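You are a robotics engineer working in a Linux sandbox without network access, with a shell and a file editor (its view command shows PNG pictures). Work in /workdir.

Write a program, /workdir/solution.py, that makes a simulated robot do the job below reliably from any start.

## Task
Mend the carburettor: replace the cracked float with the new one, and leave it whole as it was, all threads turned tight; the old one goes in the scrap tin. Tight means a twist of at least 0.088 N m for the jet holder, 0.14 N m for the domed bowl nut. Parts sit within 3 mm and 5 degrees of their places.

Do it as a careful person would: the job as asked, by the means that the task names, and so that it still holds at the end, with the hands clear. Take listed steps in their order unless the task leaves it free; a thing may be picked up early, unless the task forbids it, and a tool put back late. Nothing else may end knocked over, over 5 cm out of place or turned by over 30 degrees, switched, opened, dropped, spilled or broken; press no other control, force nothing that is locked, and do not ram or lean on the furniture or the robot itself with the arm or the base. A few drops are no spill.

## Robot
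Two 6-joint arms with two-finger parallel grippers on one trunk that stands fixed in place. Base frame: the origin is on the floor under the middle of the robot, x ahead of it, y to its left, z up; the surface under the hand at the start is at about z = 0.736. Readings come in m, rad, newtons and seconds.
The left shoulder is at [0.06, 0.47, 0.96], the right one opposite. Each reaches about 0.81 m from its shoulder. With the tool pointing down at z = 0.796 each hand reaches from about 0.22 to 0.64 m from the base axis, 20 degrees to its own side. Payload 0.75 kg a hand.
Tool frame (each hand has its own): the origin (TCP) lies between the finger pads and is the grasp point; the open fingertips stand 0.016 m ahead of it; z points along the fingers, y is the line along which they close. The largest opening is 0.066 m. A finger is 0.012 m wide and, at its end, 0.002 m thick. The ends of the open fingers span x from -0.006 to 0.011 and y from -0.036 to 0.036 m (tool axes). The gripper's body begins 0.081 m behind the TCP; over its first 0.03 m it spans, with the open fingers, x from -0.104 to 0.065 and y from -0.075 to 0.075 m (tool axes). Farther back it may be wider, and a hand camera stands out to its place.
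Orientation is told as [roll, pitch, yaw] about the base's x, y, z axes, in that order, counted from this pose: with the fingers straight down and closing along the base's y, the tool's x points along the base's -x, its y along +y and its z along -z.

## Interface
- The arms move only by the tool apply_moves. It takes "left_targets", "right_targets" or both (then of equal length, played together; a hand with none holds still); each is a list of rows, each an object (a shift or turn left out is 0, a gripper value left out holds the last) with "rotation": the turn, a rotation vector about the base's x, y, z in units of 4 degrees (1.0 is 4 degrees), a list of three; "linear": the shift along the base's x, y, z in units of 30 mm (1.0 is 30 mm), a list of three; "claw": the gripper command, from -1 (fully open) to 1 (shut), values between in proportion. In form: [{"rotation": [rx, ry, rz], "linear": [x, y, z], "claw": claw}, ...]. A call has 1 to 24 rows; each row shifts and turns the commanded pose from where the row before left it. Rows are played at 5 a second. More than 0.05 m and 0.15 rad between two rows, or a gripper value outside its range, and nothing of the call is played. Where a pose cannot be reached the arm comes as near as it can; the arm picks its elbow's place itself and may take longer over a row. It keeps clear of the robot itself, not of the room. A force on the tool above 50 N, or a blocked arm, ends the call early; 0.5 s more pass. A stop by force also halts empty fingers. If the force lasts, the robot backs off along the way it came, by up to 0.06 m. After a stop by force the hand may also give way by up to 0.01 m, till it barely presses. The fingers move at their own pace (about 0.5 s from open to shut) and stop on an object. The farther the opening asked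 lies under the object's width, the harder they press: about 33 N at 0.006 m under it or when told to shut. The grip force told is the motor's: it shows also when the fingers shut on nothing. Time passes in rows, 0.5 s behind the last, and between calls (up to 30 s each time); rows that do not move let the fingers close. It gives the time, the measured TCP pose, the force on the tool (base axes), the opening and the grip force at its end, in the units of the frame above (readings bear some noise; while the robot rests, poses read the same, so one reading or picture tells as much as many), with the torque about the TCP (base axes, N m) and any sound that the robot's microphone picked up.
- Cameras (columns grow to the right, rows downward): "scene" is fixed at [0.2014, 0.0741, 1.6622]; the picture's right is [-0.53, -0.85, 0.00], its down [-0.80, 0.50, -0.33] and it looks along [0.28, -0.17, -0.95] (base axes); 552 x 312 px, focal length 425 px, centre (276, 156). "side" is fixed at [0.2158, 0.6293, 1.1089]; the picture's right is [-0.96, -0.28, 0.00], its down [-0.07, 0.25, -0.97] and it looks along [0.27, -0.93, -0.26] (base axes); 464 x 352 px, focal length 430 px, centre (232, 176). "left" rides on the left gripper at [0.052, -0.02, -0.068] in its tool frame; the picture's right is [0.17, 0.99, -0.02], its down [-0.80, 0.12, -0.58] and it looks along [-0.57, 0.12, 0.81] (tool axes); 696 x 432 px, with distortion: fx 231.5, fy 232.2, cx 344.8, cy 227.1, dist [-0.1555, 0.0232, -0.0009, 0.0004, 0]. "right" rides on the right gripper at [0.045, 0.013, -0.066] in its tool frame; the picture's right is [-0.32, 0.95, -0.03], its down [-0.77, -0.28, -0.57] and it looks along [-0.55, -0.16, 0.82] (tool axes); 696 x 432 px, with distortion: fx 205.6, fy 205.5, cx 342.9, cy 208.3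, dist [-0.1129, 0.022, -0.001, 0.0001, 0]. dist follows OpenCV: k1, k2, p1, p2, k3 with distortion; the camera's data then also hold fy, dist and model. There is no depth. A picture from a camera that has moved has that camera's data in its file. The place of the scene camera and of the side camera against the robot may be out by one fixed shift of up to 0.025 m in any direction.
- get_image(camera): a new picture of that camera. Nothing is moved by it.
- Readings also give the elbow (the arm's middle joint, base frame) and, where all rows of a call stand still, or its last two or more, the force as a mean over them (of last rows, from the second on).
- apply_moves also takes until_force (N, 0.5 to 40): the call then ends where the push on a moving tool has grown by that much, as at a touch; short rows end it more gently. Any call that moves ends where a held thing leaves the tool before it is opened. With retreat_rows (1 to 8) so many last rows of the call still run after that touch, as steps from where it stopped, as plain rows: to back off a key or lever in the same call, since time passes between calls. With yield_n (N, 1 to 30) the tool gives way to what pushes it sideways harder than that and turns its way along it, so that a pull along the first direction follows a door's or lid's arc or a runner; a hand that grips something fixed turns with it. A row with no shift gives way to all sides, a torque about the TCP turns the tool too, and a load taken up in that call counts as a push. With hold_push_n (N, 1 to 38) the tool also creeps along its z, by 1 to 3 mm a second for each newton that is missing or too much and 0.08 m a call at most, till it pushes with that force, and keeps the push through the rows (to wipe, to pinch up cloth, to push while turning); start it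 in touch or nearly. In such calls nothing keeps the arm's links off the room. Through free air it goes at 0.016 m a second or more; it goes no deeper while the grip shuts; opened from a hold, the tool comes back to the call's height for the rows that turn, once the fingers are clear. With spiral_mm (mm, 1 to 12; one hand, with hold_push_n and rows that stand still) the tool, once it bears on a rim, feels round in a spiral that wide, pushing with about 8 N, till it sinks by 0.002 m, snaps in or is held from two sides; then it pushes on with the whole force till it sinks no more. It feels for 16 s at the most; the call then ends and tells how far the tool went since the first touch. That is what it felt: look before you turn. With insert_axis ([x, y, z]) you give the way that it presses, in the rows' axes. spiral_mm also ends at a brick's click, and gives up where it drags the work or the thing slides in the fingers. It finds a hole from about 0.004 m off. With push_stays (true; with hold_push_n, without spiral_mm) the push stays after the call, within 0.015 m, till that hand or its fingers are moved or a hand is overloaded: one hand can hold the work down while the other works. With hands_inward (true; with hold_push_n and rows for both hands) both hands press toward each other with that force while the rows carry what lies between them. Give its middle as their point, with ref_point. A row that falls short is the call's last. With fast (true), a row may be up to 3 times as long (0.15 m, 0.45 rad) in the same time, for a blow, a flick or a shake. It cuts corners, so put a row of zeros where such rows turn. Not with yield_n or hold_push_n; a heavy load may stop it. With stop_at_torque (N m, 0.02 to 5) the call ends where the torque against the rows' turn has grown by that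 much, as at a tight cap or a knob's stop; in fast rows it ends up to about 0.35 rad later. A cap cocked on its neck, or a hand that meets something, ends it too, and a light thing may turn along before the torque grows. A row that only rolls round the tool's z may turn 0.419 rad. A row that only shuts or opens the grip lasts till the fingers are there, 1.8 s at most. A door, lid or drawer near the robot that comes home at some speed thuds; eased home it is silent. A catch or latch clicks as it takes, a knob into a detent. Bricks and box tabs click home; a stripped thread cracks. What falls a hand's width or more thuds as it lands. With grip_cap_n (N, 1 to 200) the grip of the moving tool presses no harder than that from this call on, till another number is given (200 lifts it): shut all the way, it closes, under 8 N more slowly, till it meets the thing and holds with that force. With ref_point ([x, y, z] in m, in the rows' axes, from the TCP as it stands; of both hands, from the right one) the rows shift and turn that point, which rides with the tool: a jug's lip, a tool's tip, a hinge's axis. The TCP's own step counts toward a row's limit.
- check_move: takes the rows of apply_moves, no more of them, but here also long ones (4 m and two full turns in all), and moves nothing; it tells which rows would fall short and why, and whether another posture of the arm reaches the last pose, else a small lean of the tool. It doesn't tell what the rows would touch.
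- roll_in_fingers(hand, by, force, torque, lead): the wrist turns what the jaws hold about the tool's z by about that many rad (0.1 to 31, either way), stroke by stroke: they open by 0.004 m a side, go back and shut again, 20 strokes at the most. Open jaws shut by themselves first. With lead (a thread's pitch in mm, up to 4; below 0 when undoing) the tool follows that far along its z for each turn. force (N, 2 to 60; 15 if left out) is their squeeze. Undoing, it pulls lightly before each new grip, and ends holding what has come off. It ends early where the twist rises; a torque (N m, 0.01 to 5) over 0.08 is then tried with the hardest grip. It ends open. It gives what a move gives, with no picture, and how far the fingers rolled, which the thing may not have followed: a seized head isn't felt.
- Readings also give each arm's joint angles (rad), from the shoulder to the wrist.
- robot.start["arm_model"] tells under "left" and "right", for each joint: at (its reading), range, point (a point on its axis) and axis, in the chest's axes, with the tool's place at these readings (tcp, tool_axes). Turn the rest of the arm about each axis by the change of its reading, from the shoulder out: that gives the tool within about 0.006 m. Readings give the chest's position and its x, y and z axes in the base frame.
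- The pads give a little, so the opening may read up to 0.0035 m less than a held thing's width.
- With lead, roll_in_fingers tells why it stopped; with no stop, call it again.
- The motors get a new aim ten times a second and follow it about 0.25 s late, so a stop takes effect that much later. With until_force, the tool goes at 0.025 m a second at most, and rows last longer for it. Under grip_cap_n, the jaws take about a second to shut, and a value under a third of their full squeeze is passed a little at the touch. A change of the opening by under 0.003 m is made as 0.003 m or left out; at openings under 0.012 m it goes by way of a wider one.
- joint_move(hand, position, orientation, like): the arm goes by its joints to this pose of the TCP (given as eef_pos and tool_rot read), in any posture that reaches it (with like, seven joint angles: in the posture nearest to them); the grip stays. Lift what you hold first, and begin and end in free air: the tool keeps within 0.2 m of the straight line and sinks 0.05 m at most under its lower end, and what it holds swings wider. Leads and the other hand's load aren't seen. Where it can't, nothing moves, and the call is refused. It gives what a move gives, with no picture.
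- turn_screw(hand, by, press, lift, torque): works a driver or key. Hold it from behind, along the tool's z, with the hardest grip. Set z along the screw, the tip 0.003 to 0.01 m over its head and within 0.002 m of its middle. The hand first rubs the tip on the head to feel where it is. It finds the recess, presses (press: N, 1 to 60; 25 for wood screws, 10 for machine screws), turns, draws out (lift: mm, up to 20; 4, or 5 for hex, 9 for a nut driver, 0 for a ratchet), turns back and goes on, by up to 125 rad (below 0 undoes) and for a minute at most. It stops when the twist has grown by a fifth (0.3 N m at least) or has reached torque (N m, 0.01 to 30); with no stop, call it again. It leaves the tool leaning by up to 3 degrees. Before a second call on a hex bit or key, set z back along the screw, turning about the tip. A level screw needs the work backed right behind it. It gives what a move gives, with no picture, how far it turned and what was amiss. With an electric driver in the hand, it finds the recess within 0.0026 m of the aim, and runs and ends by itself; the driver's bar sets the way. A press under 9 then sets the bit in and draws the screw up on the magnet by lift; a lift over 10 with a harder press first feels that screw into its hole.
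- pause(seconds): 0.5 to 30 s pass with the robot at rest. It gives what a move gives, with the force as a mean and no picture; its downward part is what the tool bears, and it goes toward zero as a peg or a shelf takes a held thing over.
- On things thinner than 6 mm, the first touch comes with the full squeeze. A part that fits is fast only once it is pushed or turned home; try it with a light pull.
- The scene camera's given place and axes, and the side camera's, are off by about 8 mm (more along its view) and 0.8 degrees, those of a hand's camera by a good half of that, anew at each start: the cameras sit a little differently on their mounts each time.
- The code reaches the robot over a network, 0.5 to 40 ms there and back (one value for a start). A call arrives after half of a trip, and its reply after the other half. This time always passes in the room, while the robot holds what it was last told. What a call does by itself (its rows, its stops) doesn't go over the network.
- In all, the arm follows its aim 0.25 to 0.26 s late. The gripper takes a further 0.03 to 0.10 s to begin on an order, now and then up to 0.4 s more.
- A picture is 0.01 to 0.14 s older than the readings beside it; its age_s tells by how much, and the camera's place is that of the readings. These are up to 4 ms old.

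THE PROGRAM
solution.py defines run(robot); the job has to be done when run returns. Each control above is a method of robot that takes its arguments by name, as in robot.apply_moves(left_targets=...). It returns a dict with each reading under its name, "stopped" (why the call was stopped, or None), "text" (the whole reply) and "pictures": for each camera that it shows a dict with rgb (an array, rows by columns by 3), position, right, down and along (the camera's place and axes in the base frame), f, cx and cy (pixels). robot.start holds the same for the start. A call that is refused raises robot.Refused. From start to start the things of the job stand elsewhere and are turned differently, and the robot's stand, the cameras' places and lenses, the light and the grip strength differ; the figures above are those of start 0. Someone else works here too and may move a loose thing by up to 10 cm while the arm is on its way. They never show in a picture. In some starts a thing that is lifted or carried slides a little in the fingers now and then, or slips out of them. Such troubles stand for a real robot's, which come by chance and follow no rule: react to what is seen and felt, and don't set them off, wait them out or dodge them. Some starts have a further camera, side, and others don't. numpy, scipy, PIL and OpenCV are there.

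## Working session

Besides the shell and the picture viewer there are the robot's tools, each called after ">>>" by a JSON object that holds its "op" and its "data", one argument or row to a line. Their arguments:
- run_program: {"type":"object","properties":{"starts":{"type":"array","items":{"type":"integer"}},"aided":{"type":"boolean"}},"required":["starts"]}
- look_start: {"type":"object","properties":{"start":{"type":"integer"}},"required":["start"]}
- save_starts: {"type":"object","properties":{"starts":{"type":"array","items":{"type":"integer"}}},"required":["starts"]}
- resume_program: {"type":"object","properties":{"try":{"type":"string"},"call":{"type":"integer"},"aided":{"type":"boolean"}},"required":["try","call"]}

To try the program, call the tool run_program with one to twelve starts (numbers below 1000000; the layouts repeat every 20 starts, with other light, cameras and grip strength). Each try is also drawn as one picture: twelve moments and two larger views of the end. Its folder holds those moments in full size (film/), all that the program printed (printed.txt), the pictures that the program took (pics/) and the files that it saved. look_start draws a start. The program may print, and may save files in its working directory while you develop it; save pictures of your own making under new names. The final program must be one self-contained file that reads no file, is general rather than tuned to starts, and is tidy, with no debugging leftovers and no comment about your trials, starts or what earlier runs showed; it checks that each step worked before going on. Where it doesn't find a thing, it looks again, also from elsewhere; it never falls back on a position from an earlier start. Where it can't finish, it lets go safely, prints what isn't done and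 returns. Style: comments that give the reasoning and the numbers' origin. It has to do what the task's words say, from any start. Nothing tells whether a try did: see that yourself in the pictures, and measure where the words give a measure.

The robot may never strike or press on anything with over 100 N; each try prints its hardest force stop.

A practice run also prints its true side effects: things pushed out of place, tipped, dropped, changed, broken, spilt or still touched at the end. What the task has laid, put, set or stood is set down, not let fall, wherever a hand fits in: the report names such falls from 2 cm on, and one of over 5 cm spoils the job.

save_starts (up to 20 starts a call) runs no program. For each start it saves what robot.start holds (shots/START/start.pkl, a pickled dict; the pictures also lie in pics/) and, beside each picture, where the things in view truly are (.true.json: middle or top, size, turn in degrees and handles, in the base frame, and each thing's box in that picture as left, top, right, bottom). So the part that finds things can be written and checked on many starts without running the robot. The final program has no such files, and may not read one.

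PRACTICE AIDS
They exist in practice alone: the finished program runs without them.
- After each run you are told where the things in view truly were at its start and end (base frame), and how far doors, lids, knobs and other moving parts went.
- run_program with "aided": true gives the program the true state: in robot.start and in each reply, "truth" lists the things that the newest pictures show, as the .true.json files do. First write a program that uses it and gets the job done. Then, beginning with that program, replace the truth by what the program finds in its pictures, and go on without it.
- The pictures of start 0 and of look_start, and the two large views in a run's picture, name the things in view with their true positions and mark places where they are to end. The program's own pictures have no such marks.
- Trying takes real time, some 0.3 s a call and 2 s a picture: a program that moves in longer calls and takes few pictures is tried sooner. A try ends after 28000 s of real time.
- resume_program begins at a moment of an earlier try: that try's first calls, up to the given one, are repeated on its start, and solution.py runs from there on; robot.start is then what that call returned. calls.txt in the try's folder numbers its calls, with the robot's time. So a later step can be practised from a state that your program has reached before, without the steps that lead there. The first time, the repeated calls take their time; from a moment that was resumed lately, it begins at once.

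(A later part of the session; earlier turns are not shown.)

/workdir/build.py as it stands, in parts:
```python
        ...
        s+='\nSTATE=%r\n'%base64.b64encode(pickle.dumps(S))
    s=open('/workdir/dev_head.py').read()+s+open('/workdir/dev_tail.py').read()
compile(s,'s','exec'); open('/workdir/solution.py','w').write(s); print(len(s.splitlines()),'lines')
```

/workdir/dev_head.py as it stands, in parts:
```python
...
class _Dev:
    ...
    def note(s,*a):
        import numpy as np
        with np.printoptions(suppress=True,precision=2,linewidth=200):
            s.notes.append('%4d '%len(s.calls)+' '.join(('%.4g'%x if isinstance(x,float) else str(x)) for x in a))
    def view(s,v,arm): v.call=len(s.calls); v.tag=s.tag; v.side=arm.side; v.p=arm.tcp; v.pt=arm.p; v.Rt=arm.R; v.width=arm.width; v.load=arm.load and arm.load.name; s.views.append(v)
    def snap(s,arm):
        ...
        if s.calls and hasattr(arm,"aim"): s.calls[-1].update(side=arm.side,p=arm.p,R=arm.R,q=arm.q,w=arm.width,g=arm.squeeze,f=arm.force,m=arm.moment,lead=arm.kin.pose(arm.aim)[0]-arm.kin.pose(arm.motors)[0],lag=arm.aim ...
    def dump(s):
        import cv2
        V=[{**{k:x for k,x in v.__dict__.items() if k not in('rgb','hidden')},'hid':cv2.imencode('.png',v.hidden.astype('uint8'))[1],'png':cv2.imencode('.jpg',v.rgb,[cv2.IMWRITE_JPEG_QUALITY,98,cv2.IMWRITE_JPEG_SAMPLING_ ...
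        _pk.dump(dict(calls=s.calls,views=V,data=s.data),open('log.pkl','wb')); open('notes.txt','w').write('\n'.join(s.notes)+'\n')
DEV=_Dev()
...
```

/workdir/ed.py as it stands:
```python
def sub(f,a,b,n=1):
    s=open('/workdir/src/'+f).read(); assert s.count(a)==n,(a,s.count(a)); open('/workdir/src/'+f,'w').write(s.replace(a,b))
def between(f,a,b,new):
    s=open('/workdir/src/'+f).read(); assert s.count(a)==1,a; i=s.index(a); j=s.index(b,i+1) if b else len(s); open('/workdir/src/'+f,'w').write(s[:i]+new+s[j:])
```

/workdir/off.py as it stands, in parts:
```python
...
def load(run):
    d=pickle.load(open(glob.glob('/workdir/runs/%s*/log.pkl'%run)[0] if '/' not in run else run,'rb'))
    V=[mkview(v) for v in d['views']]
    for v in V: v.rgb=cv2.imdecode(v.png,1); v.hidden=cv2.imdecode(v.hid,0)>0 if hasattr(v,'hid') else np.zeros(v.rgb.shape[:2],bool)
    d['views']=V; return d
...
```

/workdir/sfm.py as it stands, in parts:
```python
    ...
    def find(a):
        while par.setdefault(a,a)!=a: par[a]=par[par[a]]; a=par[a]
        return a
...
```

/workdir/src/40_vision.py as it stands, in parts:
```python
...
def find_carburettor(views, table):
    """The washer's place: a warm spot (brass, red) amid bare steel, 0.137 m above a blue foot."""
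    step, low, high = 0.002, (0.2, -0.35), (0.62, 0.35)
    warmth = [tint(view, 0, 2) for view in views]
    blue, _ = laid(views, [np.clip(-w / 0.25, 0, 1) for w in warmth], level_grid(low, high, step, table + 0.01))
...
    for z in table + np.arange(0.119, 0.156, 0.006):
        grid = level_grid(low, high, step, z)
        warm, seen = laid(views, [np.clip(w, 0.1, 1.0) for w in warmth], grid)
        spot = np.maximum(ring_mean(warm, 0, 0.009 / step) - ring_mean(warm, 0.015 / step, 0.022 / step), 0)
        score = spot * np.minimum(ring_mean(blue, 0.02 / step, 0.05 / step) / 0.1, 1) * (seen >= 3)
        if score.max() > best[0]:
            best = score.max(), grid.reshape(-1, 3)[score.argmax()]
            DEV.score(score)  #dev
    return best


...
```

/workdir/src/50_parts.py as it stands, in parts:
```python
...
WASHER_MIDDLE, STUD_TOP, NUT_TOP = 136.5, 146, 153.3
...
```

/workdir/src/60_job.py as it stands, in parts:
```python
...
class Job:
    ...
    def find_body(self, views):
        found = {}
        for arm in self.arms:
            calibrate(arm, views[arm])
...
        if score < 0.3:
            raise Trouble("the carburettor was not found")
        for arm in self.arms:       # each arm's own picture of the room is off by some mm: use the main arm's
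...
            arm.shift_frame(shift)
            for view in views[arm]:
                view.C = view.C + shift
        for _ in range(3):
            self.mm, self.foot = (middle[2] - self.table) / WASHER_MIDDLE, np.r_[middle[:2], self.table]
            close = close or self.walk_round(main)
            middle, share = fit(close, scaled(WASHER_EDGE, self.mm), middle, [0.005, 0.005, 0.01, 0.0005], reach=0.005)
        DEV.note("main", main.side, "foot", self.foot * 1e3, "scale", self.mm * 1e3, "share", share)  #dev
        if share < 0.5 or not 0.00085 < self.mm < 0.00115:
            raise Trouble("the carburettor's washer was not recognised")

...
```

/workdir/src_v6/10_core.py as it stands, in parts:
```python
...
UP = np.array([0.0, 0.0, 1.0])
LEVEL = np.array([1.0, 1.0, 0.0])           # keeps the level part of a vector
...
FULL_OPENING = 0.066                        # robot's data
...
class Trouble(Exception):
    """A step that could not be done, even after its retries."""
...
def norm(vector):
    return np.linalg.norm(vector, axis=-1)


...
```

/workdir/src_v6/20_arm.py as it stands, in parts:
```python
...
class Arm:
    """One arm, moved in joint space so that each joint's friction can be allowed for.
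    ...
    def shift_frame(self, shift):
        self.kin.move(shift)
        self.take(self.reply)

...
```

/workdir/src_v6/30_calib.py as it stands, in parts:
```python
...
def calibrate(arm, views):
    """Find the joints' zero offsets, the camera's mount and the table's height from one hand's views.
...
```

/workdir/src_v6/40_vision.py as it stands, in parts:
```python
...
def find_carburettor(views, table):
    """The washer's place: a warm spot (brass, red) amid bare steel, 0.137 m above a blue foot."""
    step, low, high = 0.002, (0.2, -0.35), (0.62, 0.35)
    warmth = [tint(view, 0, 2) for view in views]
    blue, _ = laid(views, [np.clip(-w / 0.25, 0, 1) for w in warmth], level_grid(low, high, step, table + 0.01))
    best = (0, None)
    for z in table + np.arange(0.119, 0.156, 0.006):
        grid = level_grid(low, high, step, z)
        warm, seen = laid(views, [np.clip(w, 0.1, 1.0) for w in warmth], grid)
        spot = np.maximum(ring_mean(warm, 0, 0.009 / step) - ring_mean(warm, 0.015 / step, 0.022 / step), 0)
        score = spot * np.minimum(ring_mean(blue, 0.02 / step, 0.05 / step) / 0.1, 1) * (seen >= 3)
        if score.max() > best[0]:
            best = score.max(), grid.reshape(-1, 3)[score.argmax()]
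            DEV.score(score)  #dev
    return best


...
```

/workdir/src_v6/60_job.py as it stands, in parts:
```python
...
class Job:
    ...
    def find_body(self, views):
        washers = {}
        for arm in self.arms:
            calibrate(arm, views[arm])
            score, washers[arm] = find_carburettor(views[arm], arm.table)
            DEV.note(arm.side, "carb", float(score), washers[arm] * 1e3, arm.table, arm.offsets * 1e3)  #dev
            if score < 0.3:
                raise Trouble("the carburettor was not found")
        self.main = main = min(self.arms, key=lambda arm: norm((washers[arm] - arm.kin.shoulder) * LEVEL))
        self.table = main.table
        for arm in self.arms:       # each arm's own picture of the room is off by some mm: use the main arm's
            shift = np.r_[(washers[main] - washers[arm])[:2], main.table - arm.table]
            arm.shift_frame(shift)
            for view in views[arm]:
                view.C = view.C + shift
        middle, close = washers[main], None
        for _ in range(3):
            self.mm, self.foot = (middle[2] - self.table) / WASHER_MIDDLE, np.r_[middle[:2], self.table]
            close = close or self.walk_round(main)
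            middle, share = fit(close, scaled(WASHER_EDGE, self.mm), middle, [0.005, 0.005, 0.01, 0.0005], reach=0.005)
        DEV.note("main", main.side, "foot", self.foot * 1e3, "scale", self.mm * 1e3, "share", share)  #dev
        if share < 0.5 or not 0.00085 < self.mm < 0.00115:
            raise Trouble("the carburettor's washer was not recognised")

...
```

```bash
cd /workdir && cat > e1.py <<'E'
from ed import *
J='60_job.py'
between(J,'''        washers = {}
''','''        for _ in range(3):
            self.mm, self.foot''','''        found = {}
        for arm in self.arms:
            calibrate(arm, views[arm])
            found[arm] = find_carburettor(views[arm], arm.table)
            DEV.note(arm.side, "carb", *found[arm], arm.table, arm.offsets * 1e3)  #dev
        surest = max(found.values(), key=lambda option: option[0])[1]
        self.main = main = min(self.arms, key=lambda arm: norm((surest - arm.kin.shoulder) * LEVEL))
        (score, middle), self.table, close = found[main], main.table, None
        if score < 0.3:
            raise Trouble("the carburettor was not found")
        for arm in self.arms:       # each arm's own picture of the room is off by some mm: use the main arm's
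            shift = (middle - found[arm][1]) * LEVEL * (found[arm][0] > 0.3) + UP * (main.table - arm.table)
            arm.shift_frame(shift)
            for view in views[arm]:
                view.C = view.C + shift
''')
sub('40_vision.py','''    best = (0, None)
    for z in table''','''    best = (-1, None)
    for z in table''')
E
cat ed.py; python3 e1.py; grep -n "def find_body" -A28 src/60_job.py
```

```text
def sub(f,a,b,n=1):
    s=open('/workdir/src/'+f).read(); assert s.count(a)==n,(a,s.count(a)); open('/workdir/src/'+f,'w').write(s.replace(a,b))
def between(f,a,b,new):
    s=open('/workdir/src/'+f).read(); assert s.count(a)==1,a; i=s.index(a); j=s.index(b,i+1) if b else len(s); open('/workdir/src/'+f,'w').write(s[:i]+new+s[j:])
61:    def find_body(self, views):
62-        found = {}
63-        for arm in self.arms:
64-            calibrate(arm, views[arm])
65-            found[arm] = find_carburettor(views[arm], arm.table)
66-            DEV.note(arm.side, "carb", *found[arm], arm.table, arm.offsets * 1e3)  #dev
67-        surest = max(found.values(), key=lambda option: option[0])[1]
68-        self.main = main = min(self.arms, key=lambda arm: norm((surest - arm.kin.shoulder) * LEVEL))
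69-        (score, middle), self.table, close = found[main], main.table, None
70-        if score < 0.3:
71-            raise Trouble("the carburettor was not found")
72-        for arm in self.arms:       # each arm's own picture of the room is off by some mm: use the main arm's
73-            shift = (middle - found[arm][1]) * LEVEL * (found[arm][0] > 0.3) + UP * (main.table - arm.table)
74-            arm.shift_frame(shift)
75-            for view in views[arm]:
76-                view.C = view.C + shift
77-        for _ in range(3):
78-            self.mm, self.foot = (middle[2] - self.table) / WASHER_MIDDLE, np.r_[middle[:2], self.table]
79-            close = close or self.walk_round(main)
80-            middle, share = fit(close, scaled(WASHER_EDGE, self.mm), middle, [0.005, 0.005, 0.01, 0.0005], reach=0.005)
81-        DEV.note("main", main.side, "foot", self.foot * 1e3, "scale", self.mm * 1e3, "share", share)  #dev
82-        if share < 0.5 or not 0.00085 < self.mm < 0.00115:
83-            raise Trouble("the carburettor's washer was not recognised")
84-
85-    def size_parts(self):
86-        self.parts = {name: Part(name, self.mm, **sizes) for name, sizes in PARTS.items()}
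87-        for part in self.parts.values():
88-            part.place = self.seat(part)
89-        return self.parts["new float"]
```

```bash
cd /workdir && cat > e1.py <<'E'
from ed import *
J='60_job.py'
sub(J,'''        for arm in self.arms:       # each arm's own picture of the room is off by some mm: use the main arm's
            shift = (middle - found[arm][1]) * LEVEL * (found[arm][0] > 0.3) + UP * (main.table - arm.table)
''','''        # Each arm's own picture of the room is off by some mm: use the main arm's. More than that is a false find.
        for arm in self.arms:
            apart = (middle - found[arm][1]) * LEVEL
            shift = apart * (norm(apart) < 0.025) + UP * (main.table - arm.table)
''')
s=open('dev_head.py').read()
s=s.replace("v.load=arm.load and arm.load.name; s.views.append(v)","v.load=arm.load and arm.load.name; s.views.append(s.pack(v))")
a=s.index("    def dump(s):"); b=s.index("        _pk.dump(dict(calls")
s=s[:a]+'''    def pack(s,v):
        import cv2
        return {**{k:x for k,x in v.__dict__.items() if k not in('rgb','hidden')},'hid':cv2.imencode('.png',v.hidden.astype('uint8'))[1],'png':cv2.imencode('.jpg',v.rgb,[cv2.IMWRITE_JPEG_QUALITY,96,cv2.IMWRITE_JPEG_SAMPLING_FACTOR,cv2.IMWRITE_JPEG_SAMPLING_FACTOR_444])[1]}
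    def recal(s,views):
        for v in views:
            for i,x in enumerate(s.views):
                if x['call']==v.call: s.views[i]=s.pack(v)
    def dump(s):
        import resource; s.note('RSS',resource.getrusage(0).ru_maxrss//1000,'cpu',_time.process_time()); V=s.views
'''+s[b:]
open('dev_head.py','w').write(s)
sub(J,'''                view.C = view.C + shift
''','''                view.C = view.C + shift
            DEV.recal(views[arm])  #dev
''')
E
python3 e1.py; cat > x_drop.py <<'E'
import random as _rnd
_play=Arm.play; _S=dict(job=None,left=None,n=0,rng=None,done=set())
def _play2(arm,steps,opening=None,rest=1,**o):
    job=_S['job']
    if arm.load and job and opening is None and DEV.tag.split()[0] in('put','take','set') and DEV.tag not in _S['done'] and DEV.tag in _S['plan']:
        near=norm((arm.p-job.foot)*LEVEL); h=arm.p[2]-job.table-STUD_TOP*job.mm
        if near<0.04 and 0.001<h<_S['plan'][DEV.tag]:
            _S['done'].add(DEV.tag); DEV.note('DROP',DEV.tag,(arm.p-job.foot)*1e3)
            arm.robot.apply_moves(**{arm.side+'_targets':[{'claw':1-2*(arm.width+.007)/FULL_OPENING}]})
            arm.robot.apply_moves(**{arm.side+'_targets':[{'claw':1},{'claw':1},{'claw':1}]})
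            steps=[]
    return _play(arm,steps,opening,rest,**o)
Arm.play=_play2
_survey=Job.survey
def _survey2(job):
    _survey(job); _S['job']=job; r=_rnd.Random(int(job.foot[0]*1e7))
    tags=['put new float','put baffle','put jet holder','put bowl','put washer','put domed nut']
    _S['plan']={t:r.choice([.008,.008,.025,.05]) for t in tags if r.random()<.75}
    _S['plan'].update({t:.02 for t in ['take washer','take jet holder','take domed nut','take cracked float'] if r.random()<.25}); DEV.note('PLAN',_S['plan'])
Job.survey=_survey2
E
python3 build.py dev x_drop.py; rm -rf runs/0[012]*/pics; du -sh runs
```

```text
1837 lines
4.9G	runs
```

>>> {"op": "run_program", "data": {
  "starts": [306,313,319,209,301,303,305,308,311,317],
  "aided": true
}}

```text
start 306: the program ran to its end; ended at 4694 s after 4163 calls; force stops 0; side effects: none; picture: runs/033_start306/film.png
truly, at the start (base frame, m): carburettor body middle [0.322, -0.087, 0.814], turned -106.0 degrees; float middle [0.275, -0.252, 0.759], turned 162.0 degrees; float bowl middle [0.322, -0.087, 0.851], turned -106.0 degrees; red fibre washer middle [0.322, -0.087, 0.876], turned -106.0 degrees; domed bowl nut middle [0.322, -0.087, 0.885], turned -106.0 degrees; scrap tin top [0.358, 0.086, 0.747], turned -94.0 degrees; carburettor parts board middle [0.308, -0.275, 0.751], turned -92.0 degrees; scrap tin middle [0.358, 0.086, 0.755], turned -94.0 degrees; carburettor leaflet middle [0.656, -0.139, 0.876], turned -100.0 degrees
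truly, at the end (base frame, m): carburettor body middle [0.321, -0.096, 0.814], turned -111.0 degrees; float middle [0.322, -0.096, 0.838], turned 168.0 degrees; float bowl middle [0.322, -0.097, 0.851], turned -103.0 degrees; red fibre washer middle [0.321, -0.096, 0.876], turned -104.0 degrees; domed bowl nut middle [0.321, -0.096, 0.885], turned 57.0 degrees; cracked float middle [0.363, 0.08, 0.755], turned -96.0 degrees; scrap tin top [0.359, 0.084, 0.747], turned -94.0 degrees; carburettor parts board middle [0.308, -0.275, 0.751], turned -92.0 degrees

start 313: the program ran to its end; ended at 3372 s after 2780 calls; force stops 0; side effects: none; picture: runs/033_start313/film.png
truly, at the start (base frame, m): carburettor body middle [0.478, -0.074, 0.806], turned -81.0 degrees; float middle [0.447, -0.289, 0.75], turned 30.0 degrees; float bowl middle [0.478, -0.074, 0.843], turned -81.0 degrees; red fibre washer middle [0.478, -0.074, 0.869], turned -81.0 degrees; domed bowl nut middle [0.478, -0.074, 0.878], turned -81.0 degrees; scrap tin top [0.464, 0.076, 0.738], turned -89.0 degrees; scrap tin middle [0.464, 0.076, 0.747], turned -89.0 degrees; carburettor parts board middle [0.499, -0.296, 0.742], turned -82.0 degrees
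truly, at the end (base frame, m): carburettor body middle [0.473, -0.077, 0.806], turned -80.0 degrees; float middle [0.474, -0.078, 0.83], turned 50.0 degrees; baffle plate middle [0.474, -0.077, 0.845], turned -73.0 degrees; float bowl middle [0.485, -0.07, 0.854], turned -73.0 degrees; red fibre washer middle [0.475, -0.464, 0.736], turned -111.0 degrees; jet holder middle [0.473, -0.077, 0.855], turned -106.0 degrees; domed bowl nut middle [0.355, -0.223, 0.742], turned 61.0 degrees; cracked float middle [0.465, 0.072, 0.747], turned -102.0 degrees; scrap tin top [0.464, 0.076, 0.738], turned -89.0 degrees; carburettor parts board middle [0.5, -0.296, 0.742], turned -83.0 degrees
Stopped: the carburettor is no longer where it stood. Not done: bowl to the stud, washer to the stud, domed nut to the stud.

start 319: the program ran to its end; ended at 3863 s after 3332 calls; force stops 0; side effects: carb washer on the floor; picture: runs/033_start319/film.png
truly, at the start (base frame, m): carburettor body middle [0.33, -0.07, 0.814], turned -116.0 degrees; float middle [0.31, -0.337, 0.76], turned 14.0 degrees; float bowl middle [0.33, -0.07, 0.849], turned -116.0 degrees; red fibre washer middle [0.33, -0.07, 0.874], turned -116.0 degrees; domed bowl nut middle [0.33, -0.07, 0.883], turned -116.0 degrees; scrap tin top [0.465, 0.043, 0.748], turned -97.0 degrees; scrap tin middle [0.465, 0.043, 0.756], turned -97.0 degrees; carburettor parts board middle [0.353, -0.365, 0.752], turned -96.0 degrees
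truly, at the end (base frame, m): carburettor body middle [0.33, -0.074, 0.814], turned -117.0 degrees; float middle [0.33, -0.074, 0.837], turned 39.0 degrees; baffle plate middle [0.33, -0.074, 0.851], turned -106.0 degrees; float bowl middle [0.33, -0.074, 0.849], turned -115.0 degrees; red fibre washer middle [0.134, 0.24, 0.005], turned 171.0 degrees; domed bowl nut middle [0.435, -0.223, 0.751], turned -118.0 degrees; cracked float middle [0.467, 0.044, 0.756], turned -98.0 degrees; scrap tin top [0.465, 0.043, 0.748], turned -97.0 degrees; carburettor parts board middle [0.353, -0.365, 0.752], turned -96.0 degrees
Stopped: the washer cannot be found. Not done: washer to the stud, domed nut to the stud.

start 209: the program ran to its end; ended at 898 s after 627 calls; force stops 0; side effects: none; picture: runs/033_start209/film.png
truly, at the start (base frame, m): carburettor body middle [0.326, -0.106, 0.807], turned -63.0 degrees; float middle [0.386, -0.256, 0.752], turned -34.0 degrees; float bowl middle [0.326, -0.106, 0.843], turned -63.0 degrees; red fibre washer middle [0.326, -0.106, 0.869], turned -63.0 degrees; domed bowl nut middle [0.326, -0.106, 0.878], turned -63.0 degrees; scrap tin top [0.43, 0.067, 0.74], turned -111.0 degrees; scrap tin middle [0.43, 0.067, 0.748], turned -111.0 degrees; carburettor parts board middle [0.395, -0.324, 0.744], turned -93.0 degrees
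truly, at the end (base frame, m): carburettor body middle [0.325, -0.107, 0.807], turned -64.0 degrees; float middle [0.388, -0.255, 0.752], turned -34.0 degrees; float bowl middle [0.325, -0.106, 0.843], turned -63.0 degrees; red fibre washer middle [0.329, -0.091, 0.873], turned 30.0 degrees; domed bowl nut middle [0.43, -0.316, 0.751], turned -68.0 degrees; scrap tin top [0.43, 0.067, 0.74], turned -111.0 degrees; carburettor parts board middle [0.397, -0.323, 0.744], turned -93.0 degrees
Stopped: the washer cannot be found. Not done: washer to the table, bowl to the table, jet holder to the table, baffle to the table, cracked float to the tin, new float to the stud, baffle to the stud, jet holder to the stud, bowl to the stud, washer to the stud, domed nut to the stud.

start 301: the program ran to its end; ended at 5391 s after 4591 calls; force stops 0; side effects: none; picture: runs/033_start301/film.png
truly, at the start (base frame, m): carburettor body middle [0.435, -0.051, 0.806], turned -96.0 degrees; float middle [0.373, -0.168, 0.749], turned -100.0 degrees; float bowl middle [0.435, -0.051, 0.843], turned -96.0 degrees; red fibre washer middle [0.435, -0.051, 0.87], turned -96.0 degrees; domed bowl nut middle [0.435, -0.051, 0.879], turned -96.0 degrees; scrap tin top [0.467, 0.115, 0.736], turned -73.0 degrees; carburettor parts board middle [0.401, -0.26, 0.74], turned -93.0 degrees; scrap tin middle [0.467, 0.115, 0.744], turned -73.0 degrees; carburettor leaflet middle [0.728, -0.104, 0.865], turned -95.0 degrees
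truly, at the end (base frame, m): carburettor body middle [0.427, -0.068, 0.806], turned -123.0 degrees; float middle [0.426, -0.068, 0.83], turned 28.0 degrees; float bowl middle [0.426, -0.068, 0.843], turned -144.0 degrees; red fibre washer middle [0.427, -0.067, 0.87], turned -140.0 degrees; domed bowl nut middle [0.427, -0.068, 0.879], turned 126.0 degrees; cracked float middle [0.469, 0.113, 0.745], turned -83.0 degrees; scrap tin top [0.467, 0.115, 0.736], turned -73.0 degrees; carburettor parts board middle [0.405, -0.257, 0.74], turned -93.0 degrees

start 303: the program ran to its end; ended at 2371 s after 1984 calls; force stops 0; side effects: none; picture: runs/033_start303/film.png
truly, at the start (base frame, m): carburettor body middle [0.327, 0.029, 0.806], turned -111.0 degrees; float middle [0.287, -0.176, 0.75], turned 71.0 degrees; float bowl middle [0.327, 0.029, 0.844], turned -111.0 degrees; red fibre washer middle [0.327, 0.029, 0.87], turned -111.0 degrees; domed bowl nut middle [0.327, 0.029, 0.879], turned -111.0 degrees; scrap tin top [0.376, 0.204, 0.737], turned -72.0 degrees; scrap tin middle [0.376, 0.204, 0.746], turned -72.0 degrees; carburettor leaflet middle [0.633, 0.041, 0.866], turned -90.0 degrees; carburettor parts board middle [0.337, -0.197, 0.741], turned -93.0 degrees
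truly, at the end (base frame, m): carburettor body middle [0.327, 0.029, 0.806], turned -110.0 degrees; float middle [0.327, 0.028, 0.83], turned 77.0 degrees; baffle plate middle [0.327, 0.029, 0.846], turned -124.0 degrees; float bowl middle [0.456, 0.487, 0.758], turned -52.0 degrees; red fibre washer middle [0.423, 0.386, 0.735], turned -59.0 degrees; jet holder middle [0.374, 0.346, 0.738], turned 129.0 degrees; domed bowl nut middle [0.428, 0.318, 0.741], turned -52.0 degrees; cracked float middle [0.377, 0.204, 0.746], turned -85.0 degrees; scrap tin top [0.376, 0.204, 0.737], turned -72.0 degrees; scrap tin middle [0.376, 0.204, 0.746], turned -72.0 degrees; carburettor parts board middle [0.337, -0.197, 0.741], turned -93.0 degrees
Stopped: the baffle is out of reach. Not done: baffle to the stud, jet holder to the stud, bowl to the stud, washer to the stud, domed nut to the stud.

start 305: the program ran to its end; ended at 3922 s after 3317 calls; force stops 0; side effects: none; picture: runs/033_start305/film.png
truly, at the start (base frame, m): carburettor body middle [0.318, -0.075, 0.809], turned -87.0 degrees; float middle [0.287, -0.24, 0.754], turned 175.0 degrees; float bowl middle [0.318, -0.075, 0.846], turned -87.0 degrees; red fibre washer middle [0.318, -0.075, 0.871], turned -87.0 degrees; domed bowl nut middle [0.318, -0.075, 0.88], turned -87.0 degrees; scrap tin top [0.383, 0.067, 0.742], turned -66.0 degrees; scrap tin middle [0.383, 0.067, 0.75], turned -66.0 degrees; carburettor parts board middle [0.318, -0.271, 0.746], turned -95.0 degrees; carburettor leaflet middle [0.668, -0.164, 0.871], turned -84.0 degrees
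truly, at the end (base frame, m): carburettor body middle [0.318, -0.087, 0.809], turned -92.0 degrees; float middle [0.318, -0.087, 0.833], turned 160.0 degrees; baffle plate middle [0.319, -0.087, 0.847], turned -59.0 degrees; float bowl middle [0.301, -0.662, 0.766], turned -149.0 degrees; red fibre washer middle [0.444, -0.352, 0.74], turned -142.0 degrees; jet holder middle [0.318, -0.087, 0.857], turned -81.0 degrees; domed bowl nut middle [0.435, -0.29, 0.746], turned -124.0 degrees; cracked float middle [0.385, 0.064, 0.75], turned -67.0 degrees; scrap tin top [0.383, 0.067, 0.742], turned -66.0 degrees; carburettor parts board middle [0.318, -0.271, 0.746], turned -95.0 degrees
Stopped: the bowl cannot be found. Not done: bowl to the stud, washer to the stud, domed nut to the stud.

start 308: the program ran to its end; ended at 4755 s after 4090 calls; force stops 0; side effects: none; picture: runs/033_start308/film.png
truly, at the start (base frame, m): carburettor body middle [0.371, 0.011, 0.818], turned -85.0 degrees; float middle [0.402, -0.224, 0.763], turned -49.0 degrees; float bowl middle [0.371, 0.011, 0.855], turned -85.0 degrees; red fibre washer middle [0.371, 0.011, 0.881], turned -85.0 degrees; domed bowl nut middle [0.371, 0.011, 0.89], turned -85.0 degrees; scrap tin top [0.44, 0.175, 0.751], turned -39.0 degrees; carburettor parts board middle [0.447, -0.18, 0.755], turned -75.0 degrees; scrap tin middle [0.44, 0.175, 0.759], turned -39.0 degrees; carburettor leaflet middle [0.723, 0.058, 0.88], turned -74.0 degrees
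truly, at the end (base frame, m): carburettor body middle [0.37, 0.011, 0.818], turned -82.0 degrees; float middle [0.37, 0.01, 0.842], turned -27.0 degrees; float bowl middle [0.37, 0.011, 0.855], turned -86.0 degrees; red fibre washer middle [0.37, 0.011, 0.881], turned -158.0 degrees; domed bowl nut middle [0.409, 0.004, 0.771], turned -127.0 degrees; cracked float middle [0.439, 0.177, 0.759], turned -66.0 degrees; scrap tin top [0.44, 0.175, 0.751], turned -39.0 degrees; scrap tin middle [0.44, 0.175, 0.759], turned -39.0 degrees; carburettor parts board middle [0.447, -0.18, 0.755], turned -75.0 degrees
Stopped: the domed nut cannot be found. Not done: domed nut to the stud.

start 311: the program ran to its end; ended at 2827 s after 2305 calls; force stops 0; side effects: none; picture: runs/033_start311/film.png
truly, at the start (base frame, m): carburettor body middle [0.383, -0.023, 0.802], turned -82.0 degrees; float middle [0.37, -0.187, 0.746], turned -105.0 degrees; float bowl middle [0.383, -0.023, 0.838], turned -82.0 degrees; red fibre washer middle [0.383, -0.023, 0.864], turned -82.0 degrees; domed bowl nut middle [0.383, -0.023, 0.873], turned -82.0 degrees; scrap tin top [0.454, 0.13, 0.734], turned -97.0 degrees; scrap tin middle [0.454, 0.13, 0.743], turned -97.0 degrees; carburettor parts board middle [0.353, -0.253, 0.738], turned -105.0 degrees
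truly, at the end (base frame, m): carburettor body middle [0.383, -0.023, 0.802], turned -81.0 degrees; float middle [0.383, -0.023, 0.825], turned -67.0 degrees; baffle plate middle [0.383, -0.023, 0.84], turned -82.0 degrees; float bowl middle [0.492, -0.283, 0.754], turned -112.0 degrees; red fibre washer middle [0.473, -0.443, 0.732], turned -131.0 degrees; jet holder middle [0.473, -0.504, 0.734], turned 86.0 degrees; domed bowl nut middle [0.46, -0.385, 0.738], turned -78.0 degrees; cracked float middle [0.454, 0.13, 0.742], turned -66.0 degrees; scrap tin top [0.454, 0.13, 0.734], turned -97.0 degrees; carburettor parts board middle [0.354, -0.253, 0.738], turned -105.0 degrees
Stopped: the baffle is out of reach. Not done: baffle to the stud, jet holder to the stud, bowl to the stud, washer to the stud, domed nut to the stud.

start 317: the program ran to its end; ended at 3358 s after 2768 calls; force stops 0; side effects: none; picture: runs/033_start317/film.png
truly, at the start (base frame, m): carburettor body middle [0.312, 0.14, 0.817], turned -70.0 degrees; float middle [0.33, -0.017, 0.764], turned 51.0 degrees; float bowl middle [0.312, 0.14, 0.852], turned -70.0 degrees; red fibre washer middle [0.312, 0.14, 0.876], turned -70.0 degrees; domed bowl nut middle [0.312, 0.14, 0.885], turned -70.0 degrees; scrap tin top [0.342, 0.279, 0.753], turned -73.0 degrees; scrap tin middle [0.342, 0.279, 0.762], turned -73.0 degrees
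truly, at the end (base frame, m): carburettor body middle [0.309, 0.139, 0.817], turned -34.0 degrees; float middle [0.309, 0.139, 0.839], turned 93.0 degrees; float bowl middle [0.305, 0.126, 0.862], turned -56.0 degrees; red fibre washer middle [0.416, 0.447, 0.75], turned -21.0 degrees; domed bowl nut middle [0.418, 0.386, 0.756], turned 15.0 degrees; cracked float middle [0.342, 0.278, 0.761], turned 35.0 degrees; scrap tin top [0.342, 0.279, 0.753], turned -73.0 degrees; scrap tin middle [0.342, 0.279, 0.762], turned -73.0 degrees
Stopped: the carburettor is no longer where it stood. Not done: bowl to the stud, washer to the stud, domed nut to the stud.
```

```bash
cd /workdir; cat > t_drop.py <<'E'
import glob,re,sys
for f in sorted(glob.glob('runs/%s_*/notes.txt'%sys.argv[1])):
    L=open(f).read().splitlines(); print('==',f[5:17],L[-1])
    on=False
    for i,l in enumerate(L):
        w=l.split()
        if len(w)<2: continue
        if w[1]=='DROP': on=True; print(l[:70],'->',re.sub(r' y-?\d+|ttor|,','',next(x for x in L[i:] if '  T ' in x)[12:])[:100]); seq=[]
        elif on and w[1] in('CP','END'): on=False; print('      ',' | '.join(seq)[:int(sys.argv[2]) if len(sys.argv)>2 else 420],'=>',l.strip())
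        elif on and w[1] in('==','MISHAP','inspect','fallen'): seq.append(re.sub(r'\[.*|the | +(?= )','',' '.join(w[1:])) if w[1]!='inspect' else ' '.join(w[1:]))
E
python3 t_drop.py 033
```

```text
== 033_start209  627 RSS 394 cpu 61.44
 333 DROP take domed nut [ -0.69  -0.87 143.77] ->  body [326 -106 807] t0  bowl nut [328 -105 893] t1
       == set domed nut => 384 CP 1
 480 DROP take washer [ -0.92   5.11 148.65] ->  body [325 -107 807] t0 re washer [329 -91 873] t90
       MISHAP washer slipped out of fingers  | inspect 0 0.2773 [ 2.6 14.6 0. ] | fallen 0.5684  | fallen 0.274  | fallen 0.7052  | fallen 0.2668  | fallen 0.8464  | fallen 0.4007  | fallen 0.526  | fallen 0.2393  | fallen 0.2473  | fallen 0.2136  => 627 END 11
== 033_start301 4591 RSS 389 cpu 96.03
 843 DROP take jet holder [  0.13  -0.   150.96] ->  body [433 -53 806] t0 et holder [433 -53 859] t0
       MISHAP jet holder slipped out of fingers  | inspect 0 0.9536 [0.2 0.2 0. ] | == take jet holder | == set jet holder => 1059 CP 4
1474 DROP put new float [ -1.3   -0.56 161.  ] ->  body [434 -53 806] t0 float [434 -53 830] t0 ked float [469 113 745] t0
       MISHAP new float slipped out of fingers  | inspect 0 0.8446 [0.2 0.2 0. ] | == take new float | == set new float | == pick new float | == put new float | inspect 0 0.8449 [-1. 0.2 0. ] => 1849 CP 7
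1921 DROP put baffle [ -0.19   0.19 156.1 ] ->  body [434 -53 806] t0 fle plate [434 -52 845] t0
       MISHAP baffle slipped out of fingers  | inspect 0 0.8725 [0.2 0.2 0. ] | == take baffle | == set baffle | == pick baffle | == put baffle | inspect 0 0.8837 [0.2 0.2 0. ] => 2241 CP 8
2318 DROP put jet holder [ -0.04   0.23 155.44] ->  body [434 -53 806] t0 et holder [434 -53 859] t0
       MISHAP jet holder slipped out of fingers  | inspect 0 0.9335 [0.2 0.2 0. ] | == take jet holder | MISHAP right arm was stopped on its way  | inspect 0 0.9355 [ 2.6 -5.8 0. ] | == take jet holder | == set jet holder | == pick jet holder | == put jet holder | inspect 0 0.8525 [ 0.2 -1. 0. ] => 2995 CP 9
3126 DROP put bowl [  0.68   0.88 155.14] ->  body [430 -64 806] t0 loat bowl [431 -63 843] t0
       MISHAP bowl slipped out of fingers  | inspect 0 0.8295 [0.2 1.4 0. ] | == take bowl | == set bowl | == pick bowl | == put bowl | inspect 0 0.8512 [0.2 1.4 0. ] => 3610 CP 10
3790 DROP put domed nut [  0.57   1.03 154.19] ->  body [430 -62 806] t0  bowl nut [430 -62 884] t0
       MISHAP domed nut slipped out of fingers  | inspect 0 0.7639 [-1. 0.2 0. ] | == take domed nut | == set domed nut | == pick domed nut | == put domed nut | inspect 0 0.8538 [-1. -2.2 0. ] => 4591 END 0
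== 033_start303 1984 RSS 382 cpu 81.56
1448 DROP put new float [ -0.14  -2.6  151.34] ->  body [327 29 806] t0 float [327 29 830] t0 ked float [377 204 746] t0
       MISHAP new float slipped out of fingers  | inspect 0 0.8883 [0.2 0.2 0. ] | == take new float | == set new float | == pick new float | == put new float | inspect 0 0.8578 [-1. -1. 0.] => 1832 CP 7
1893 DROP put baffle [  0.25   0.92 163.28] ->  body [327 29 806] t0 fle plate [327 29 846] t0
       MISHAP baffle slipped out of fingers  | inspect 0 0.6154 [-1. 0.2 0. ] | fallen 0.5245  | fallen 0.7436  | fallen 0.4556  => 1984 END 5
== 033_start305 3317 RSS 633 cpu 148.9
 344 DROP take domed nut [ -0.59  -0.47 143.43] ->  body [318 -75 809] t0  bowl nut [320 -74 892] t1
       == set domed nut => 390 CP 1
 819 DROP take jet holder [ -0.53  -0.17 144.56] ->  body [318 -78 809] t0 et holder [318 -78 861] t0
       MISHAP jet holder slipped out of fingers  | inspect 0 0.9806 [ 0.2 -1. 0. ] | == take jet holder | MISHAP right arm was stopped on its way  | inspect 0 0.9899 [ 0.2 -1. 0. ] | == take jet holder | MISHAP right arm was stopped on its way  | inspect 0 0.9881 [-1. -1. 0.] | == take jet holder | == set jet holder => 1213 CP 4
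1468 DROP take cracked float [ -0.16  -0.25 143.35] ->  body [318 -80 809] t0 float [287 -240 754] t0 ked float [318 -80 833] t0
       MISHAP cracked float slipped out of fingers  | inspect 0 0.9797 [ 0.2 -1. 0. ] | == take cracked float | == set cracked float => 1711 CP 6
1978 DROP put baffle [  0.07   0.17 149.33] ->  body [318 -80 809] t0 fle plate [318 -80 848] t0
       MISHAP baffle slipped out of fingers  | inspect 0 0.7989 [-1. 0.2 0. ] | == take baffle | == set baffle | == pick baffle | MISHAP baffle has been moved  | fallen 1.029  | == pick baffle | == put baffle | inspect 0 0.7946 [0.2 0.2 0. ] => 2349 CP 8
2414 DROP put jet holder [ -0.35   1.29 149.01] ->  body [318 -80 809] t0 et holder [318 -80 861] t0
       MISHAP jet holder slipped out of fingers  | inspect 0 0.973 [0.2 0.2 0. ] | == take jet holder | MISHAP right arm was stopped on its way  | inspect 0 0.9622 [-2.2 -3.4 0. ] | == take jet holder | == set jet holder | == pick jet holder | == put jet holder | inspect 0 0.9702 [0.2 0.2 0. ] => 3155 CP 9
== 033_start306 4163 RSS 381 cpu 95.41
 477 DROP take washer [ -0.5   -0.85 144.39] ->  body [322 -87 814] t0 re washer [322 -88 876] t0
       MISHAP washer slipped out of fingers  | inspect 0 1 [ 0.2 -1. 0. ] | == take washer | == set washer => 614 CP 2
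1500 DROP put new float [  0.12   0.02 148.35] ->  body [322 -88 814] t0 float [323 -88 838] t0 ked float [363 80 755] t0
       MISHAP new float slipped out of fingers  | inspect 0 0.8175 [ 0.2 -1. 0. ] | == take new float | == set new float | == pick new float | == put new float | inspect 0 0.8387 [-1. 0.2 0. ] => 1872 CP 7
1945 DROP put baffle [  0.38   0.26 148.82] ->  body [322 -88 814] t0 fle plate [322 -88 853] t0
       MISHAP baffle slipped out of fingers  | inspect 0 0.7971 [-1. -1. 0.] | == take baffle | == set baffle | == pick baffle | == put baffle | inspect 0 0.8359 [0.2 1.4 0. ] => 2263 CP 8
2767 DROP put bowl [  0.17   0.51 148.05] ->  body [323 -92 814] t0 loat bowl [323 -92 851] t0
       MISHAP bowl slipped out of fingers  | inspect 0 0.7614 [0.2 0.2 0. ] | == take bowl | == set bowl | == pick bowl | == put bowl | inspect 0 0.8317 [-1. -2.2 0. ] => 3337 CP 10
3396 DROP put washer [  0.41  -0.09 150.35] ->  body [321 -95 814] t0 re washer [321 -95 876] t0
       MISHAP washer slipped out of fingers  | inspect 0 1 [ 0.2 -1. 0. ] | == take washer | == set washer | == pick washer | == put washer | inspect 0 1 [-1. 0.2 0. ] => 3648 CP 11
== 033_start308 4090 RSS 399 cpu 129.4
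 371 DROP take domed nut [ -0.67   0.24 146.26] ->  body [371 11 818] t0  bowl nut [250 67 754] t90
       MISHAP domed nut slipped out of fingers  | inspect 0 0.2346 [5. 1.4 0. ] | fallen 0.4844  | fallen 0.4425  | fallen 0.6006  | fallen 0.2806  | fallen 0.9157  | == stand domed nut | fallen 0.9593  => 585 CP 1
 662 DROP take washer [  0.05  -0.36 144.27] ->  body [371 11 818] t0 re washer [371 10 881] t0
       MISHAP washer slipped out of fingers  | inspect 0 1 [ 0.2 -1. 0. ] | == take washer | == set washer => 788 CP 2
1937 DROP put baffle [ -1.83   0.28 152.35] ->  body [372 12 818] t0 fle plate [372 12 857] t0
       MISHAP baffle slipped out of fingers  | inspect 0 0.7888 [0.2 0.2 0. ] | == take baffle | == set baffle | == pick baffle | == put baffle | inspect 0 0.8095 [0.2 0.2 0. ] => 2244 CP 8
2745 DROP put bowl [  0.6   -0.37 150.4 ] ->  body [371 12 818] t0 loat bowl [371 12 855] t0
       MISHAP bowl slipped out of fingers  | inspect 0 0.8411 [ 0.2 -1. 0. ] | == take bowl | == set bowl | == pick bowl | == put bowl | inspect 0 0.8181 [-1. 0.2 0. ] => 3318 CP 10
3367 DROP put washer [ -0.09  -0.21 158.45] ->  body [371 12 818] t0 re washer [372 13 881] t0
       MISHAP washer slipped out of fingers  | inspect 0 1 [0.2 0.2 0. ] | == take washer | == set washer | == pick washer | MISHAP washer has been moved  | == pick washer | == put washer | inspect 0 1 [-1. 0.2 0. ] => 3674 CP 11
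3763 DROP put domed nut [ -0.26   0.04 183.29] ->  body [371 12 818] t0  bowl nut [371 12 896] t0
       MISHAP domed nut slipped out of fingers  | inspect 0 0.9742 [0.2 0.2 0. ] | == take domed nut | MISHAP left arm was stopped on its way  | inspect 0 0.9498 [-1. -1. 0.] | == take domed nut | MISHAP fingers missed domed nut  | inspect 0 0.2614 [9.8 1.4 0. ] | fallen 0.4791  | fallen 0.471  | fallen 0.6436  | fallen 0.2876  | fallen 0.5619  | fallen 0.277  | fallen 0.3151  | fallen 0.3097  | fallen 0.2748  => 4090 END 1
== 033_start311 2305 RSS 396 cpu 89.74
 913 DROP take jet holder [ -0.7    0.51 145.85] ->  body [383 -23 802] t0 et holder [383 -23 853] t0
       MISHAP jet holder slipped out of fingers  | inspect 0 0.8147 [ 0.2 -1. 0. ] | == take jet holder | MISHAP right arm was stopped on its way  | inspect 0 0.8242 [0.2 0.2 0. ] | == take jet holder | == set jet holder => 1235 CP 4
1471 DROP take cracked float [ -0.26   0.13 144.35] ->  body [383 -23 802] t0 float [370 -187 746] t0 ked float [383 -23 825] t0
       MISHAP cracked float slipped out of fingers  | inspect 0 0.9368 [0.2 0.2 0. ] | == take cracked float | == set cracked float => 1666 CP 6
1839 DROP put new float [  0.21  -0.27 149.02] ->  body [383 -23 802] t0 float [383 -23 825] t0 ked float [454 130 742] t0
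       MISHAP new float slipped out of fingers  | inspect 0 0.8548 [-1. -1. 0.] | == take new float | == set new float | == pick new float | == put new float | inspect 0 0.8372 [ 0.2 -1. 0. ] => 2180 CP 7
2238 DROP put baffle [ -1.24   1.89 179.94] ->  body [383 -23 802] t0 fle plate [383 -23 840] t0
       MISHAP baffle slipped out of fingers  | inspect 0 0.7192 [-1. -1. 0.] | fallen 0.7069  | fallen 0.6153  => 2305 END 5
== 033_start313 2780 RSS 385 cpu 130
1624 DROP put new float [  0.94   0.41 149.88] ->  body [476 -74 806] t0 float [476 -74 830] t0 ked float [465 72 747] t0
       MISHAP new float slipped out of fingers  | inspect 0 0.833 [0.2 0.2 0. ] | == take new float | == set new float | == pick new float | == put new float | inspect 0 0.8644 [-1. 0.2 0. ] => 1985 CP 7
2664 DROP put bowl [  0.62   0.01 152.22] ->  body [473 -77 806] t0 loat bowl [485 -70 854] t28
       MISHAP bowl slipped out of fingers  | inspect 0 0.4583 [5. 3.8 0. ] | fallen 0.8736  | fallen 0.654  => 2780 END 3
== 033_start317 2768 RSS 358 cpu 102.1
 320 DROP take domed nut [ -0.95   0.97 139.57] ->  body [312 141 817] t0  bowl nut [312 141 896] t0
       == set domed nut => 366 CP 1
1197 DROP put new float [  1.74   0.3  158.12] ->  body [312 141 817] t0 float [312 141 839] t0 ked float [342 278 761] t0
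       MISHAP new float slipped out of fingers  | inspect 0 0.9802 [0.2 0.2 0. ] | == take new float | == set new float | == pick new float | == put new float | inspect 0 0.9716 [ 0.2 -1. 0. ] => 1513 CP 7
1727 DROP put jet holder [  1.64  -0.23 153.41] ->  body [312 141 817] t0 et holder [312 141 866] t0
       MISHAP jet holder slipped out of fingers  | inspect 0 0.9051 [0.2 0.2 0. ] | == take jet holder | MISHAP left arm was stopped on its way  | inspect 0 0.8708 [-3.4 -2.2 0. ] | == take jet holder | MISHAP left arm was stopped on its way  | inspect 0 0.8726 [-3.4 -2.2 0. ] | == take jet holder | MISHAP left arm was stopped on its way  | inspect 0 0.9371 [ 3.8 -2.2 0. ] | == take jet holder | == set jet holder | == pick  => 2563 CP 9
2676 DROP put bowl [ -2.68  -0.92 172.59] ->  body [309 139 817] t0 loat bowl [305 126 862] t27
       MISHAP bowl slipped out of fingers  | inspect 0 0.468 [ -5.8 -16.6 0. ] | fallen 0.788  | fallen 0.6044  => 2768 END 3
== 033_start319 3332 RSS 386 cpu 95.34
1321 DROP put new float [  0.08   0.03 146.59] ->  body [330 -70 814] t0 float [330 -69 837] t0 ked float [467 44 756] t0
       MISHAP new float slipped out of fingers  | inspect 0 0.7988 [-1. 1.4 0. ] | == take new float | == set new float | == pick new float | == put new float | inspect 0 0.8023 [-1. 0.2 0. ] => 1714 CP 7
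1791 DROP put baffle [ -0.6    1.47 157.22] ->  body [330 -70 814] t0 fle plate [330 -70 851] t0
       MISHAP baffle slipped out of fingers  | inspect 0 0.78 [ 0.2 -1. 0. ] | == take baffle | == set baffle | == pick baffle | == put baffle | inspect 0 0.7946 [0.2 0.2 0. ] => 2104 CP 8
2177 DROP put jet holder [  0.37  -0.02 146.81] ->  body [330 -70 814] t0 et holder [330 -70 864] t0
       MISHAP jet holder slipped out of fingers  | inspect 0 0.9506 [0.2 0.2 0. ] | == take jet holder | MISHAP right arm was stopped on its way  | inspect 0 0.9148 [-1. -1. 0.] | == take jet holder | MISHAP right arm was stopped on its way  | inspect 0 0.897 [-1. -1. 0.] | == take jet holder | == set jet holder | == pick jet holder | == put jet holder | inspect 0 0.9063 [-1. -1. 0.] => 2945 CP 9
3207 DROP put washer [ -1.52   1.16 179.54] ->  body [330 -74 814] t0 re washer [134 240 5] t0
       MISHAP washer slipped out of fingers  | inspect 0 0.1344 [-5.8 2.6 0. ] | fallen 0.4192  | fallen 0.5564  | fallen 0.3217  | fallen 0.6965  | fallen 0.3692  | fallen 0.2883  | fallen 0.3348  | fallen 0.3129  | fallen 0.2645  => 3332 END 2
```

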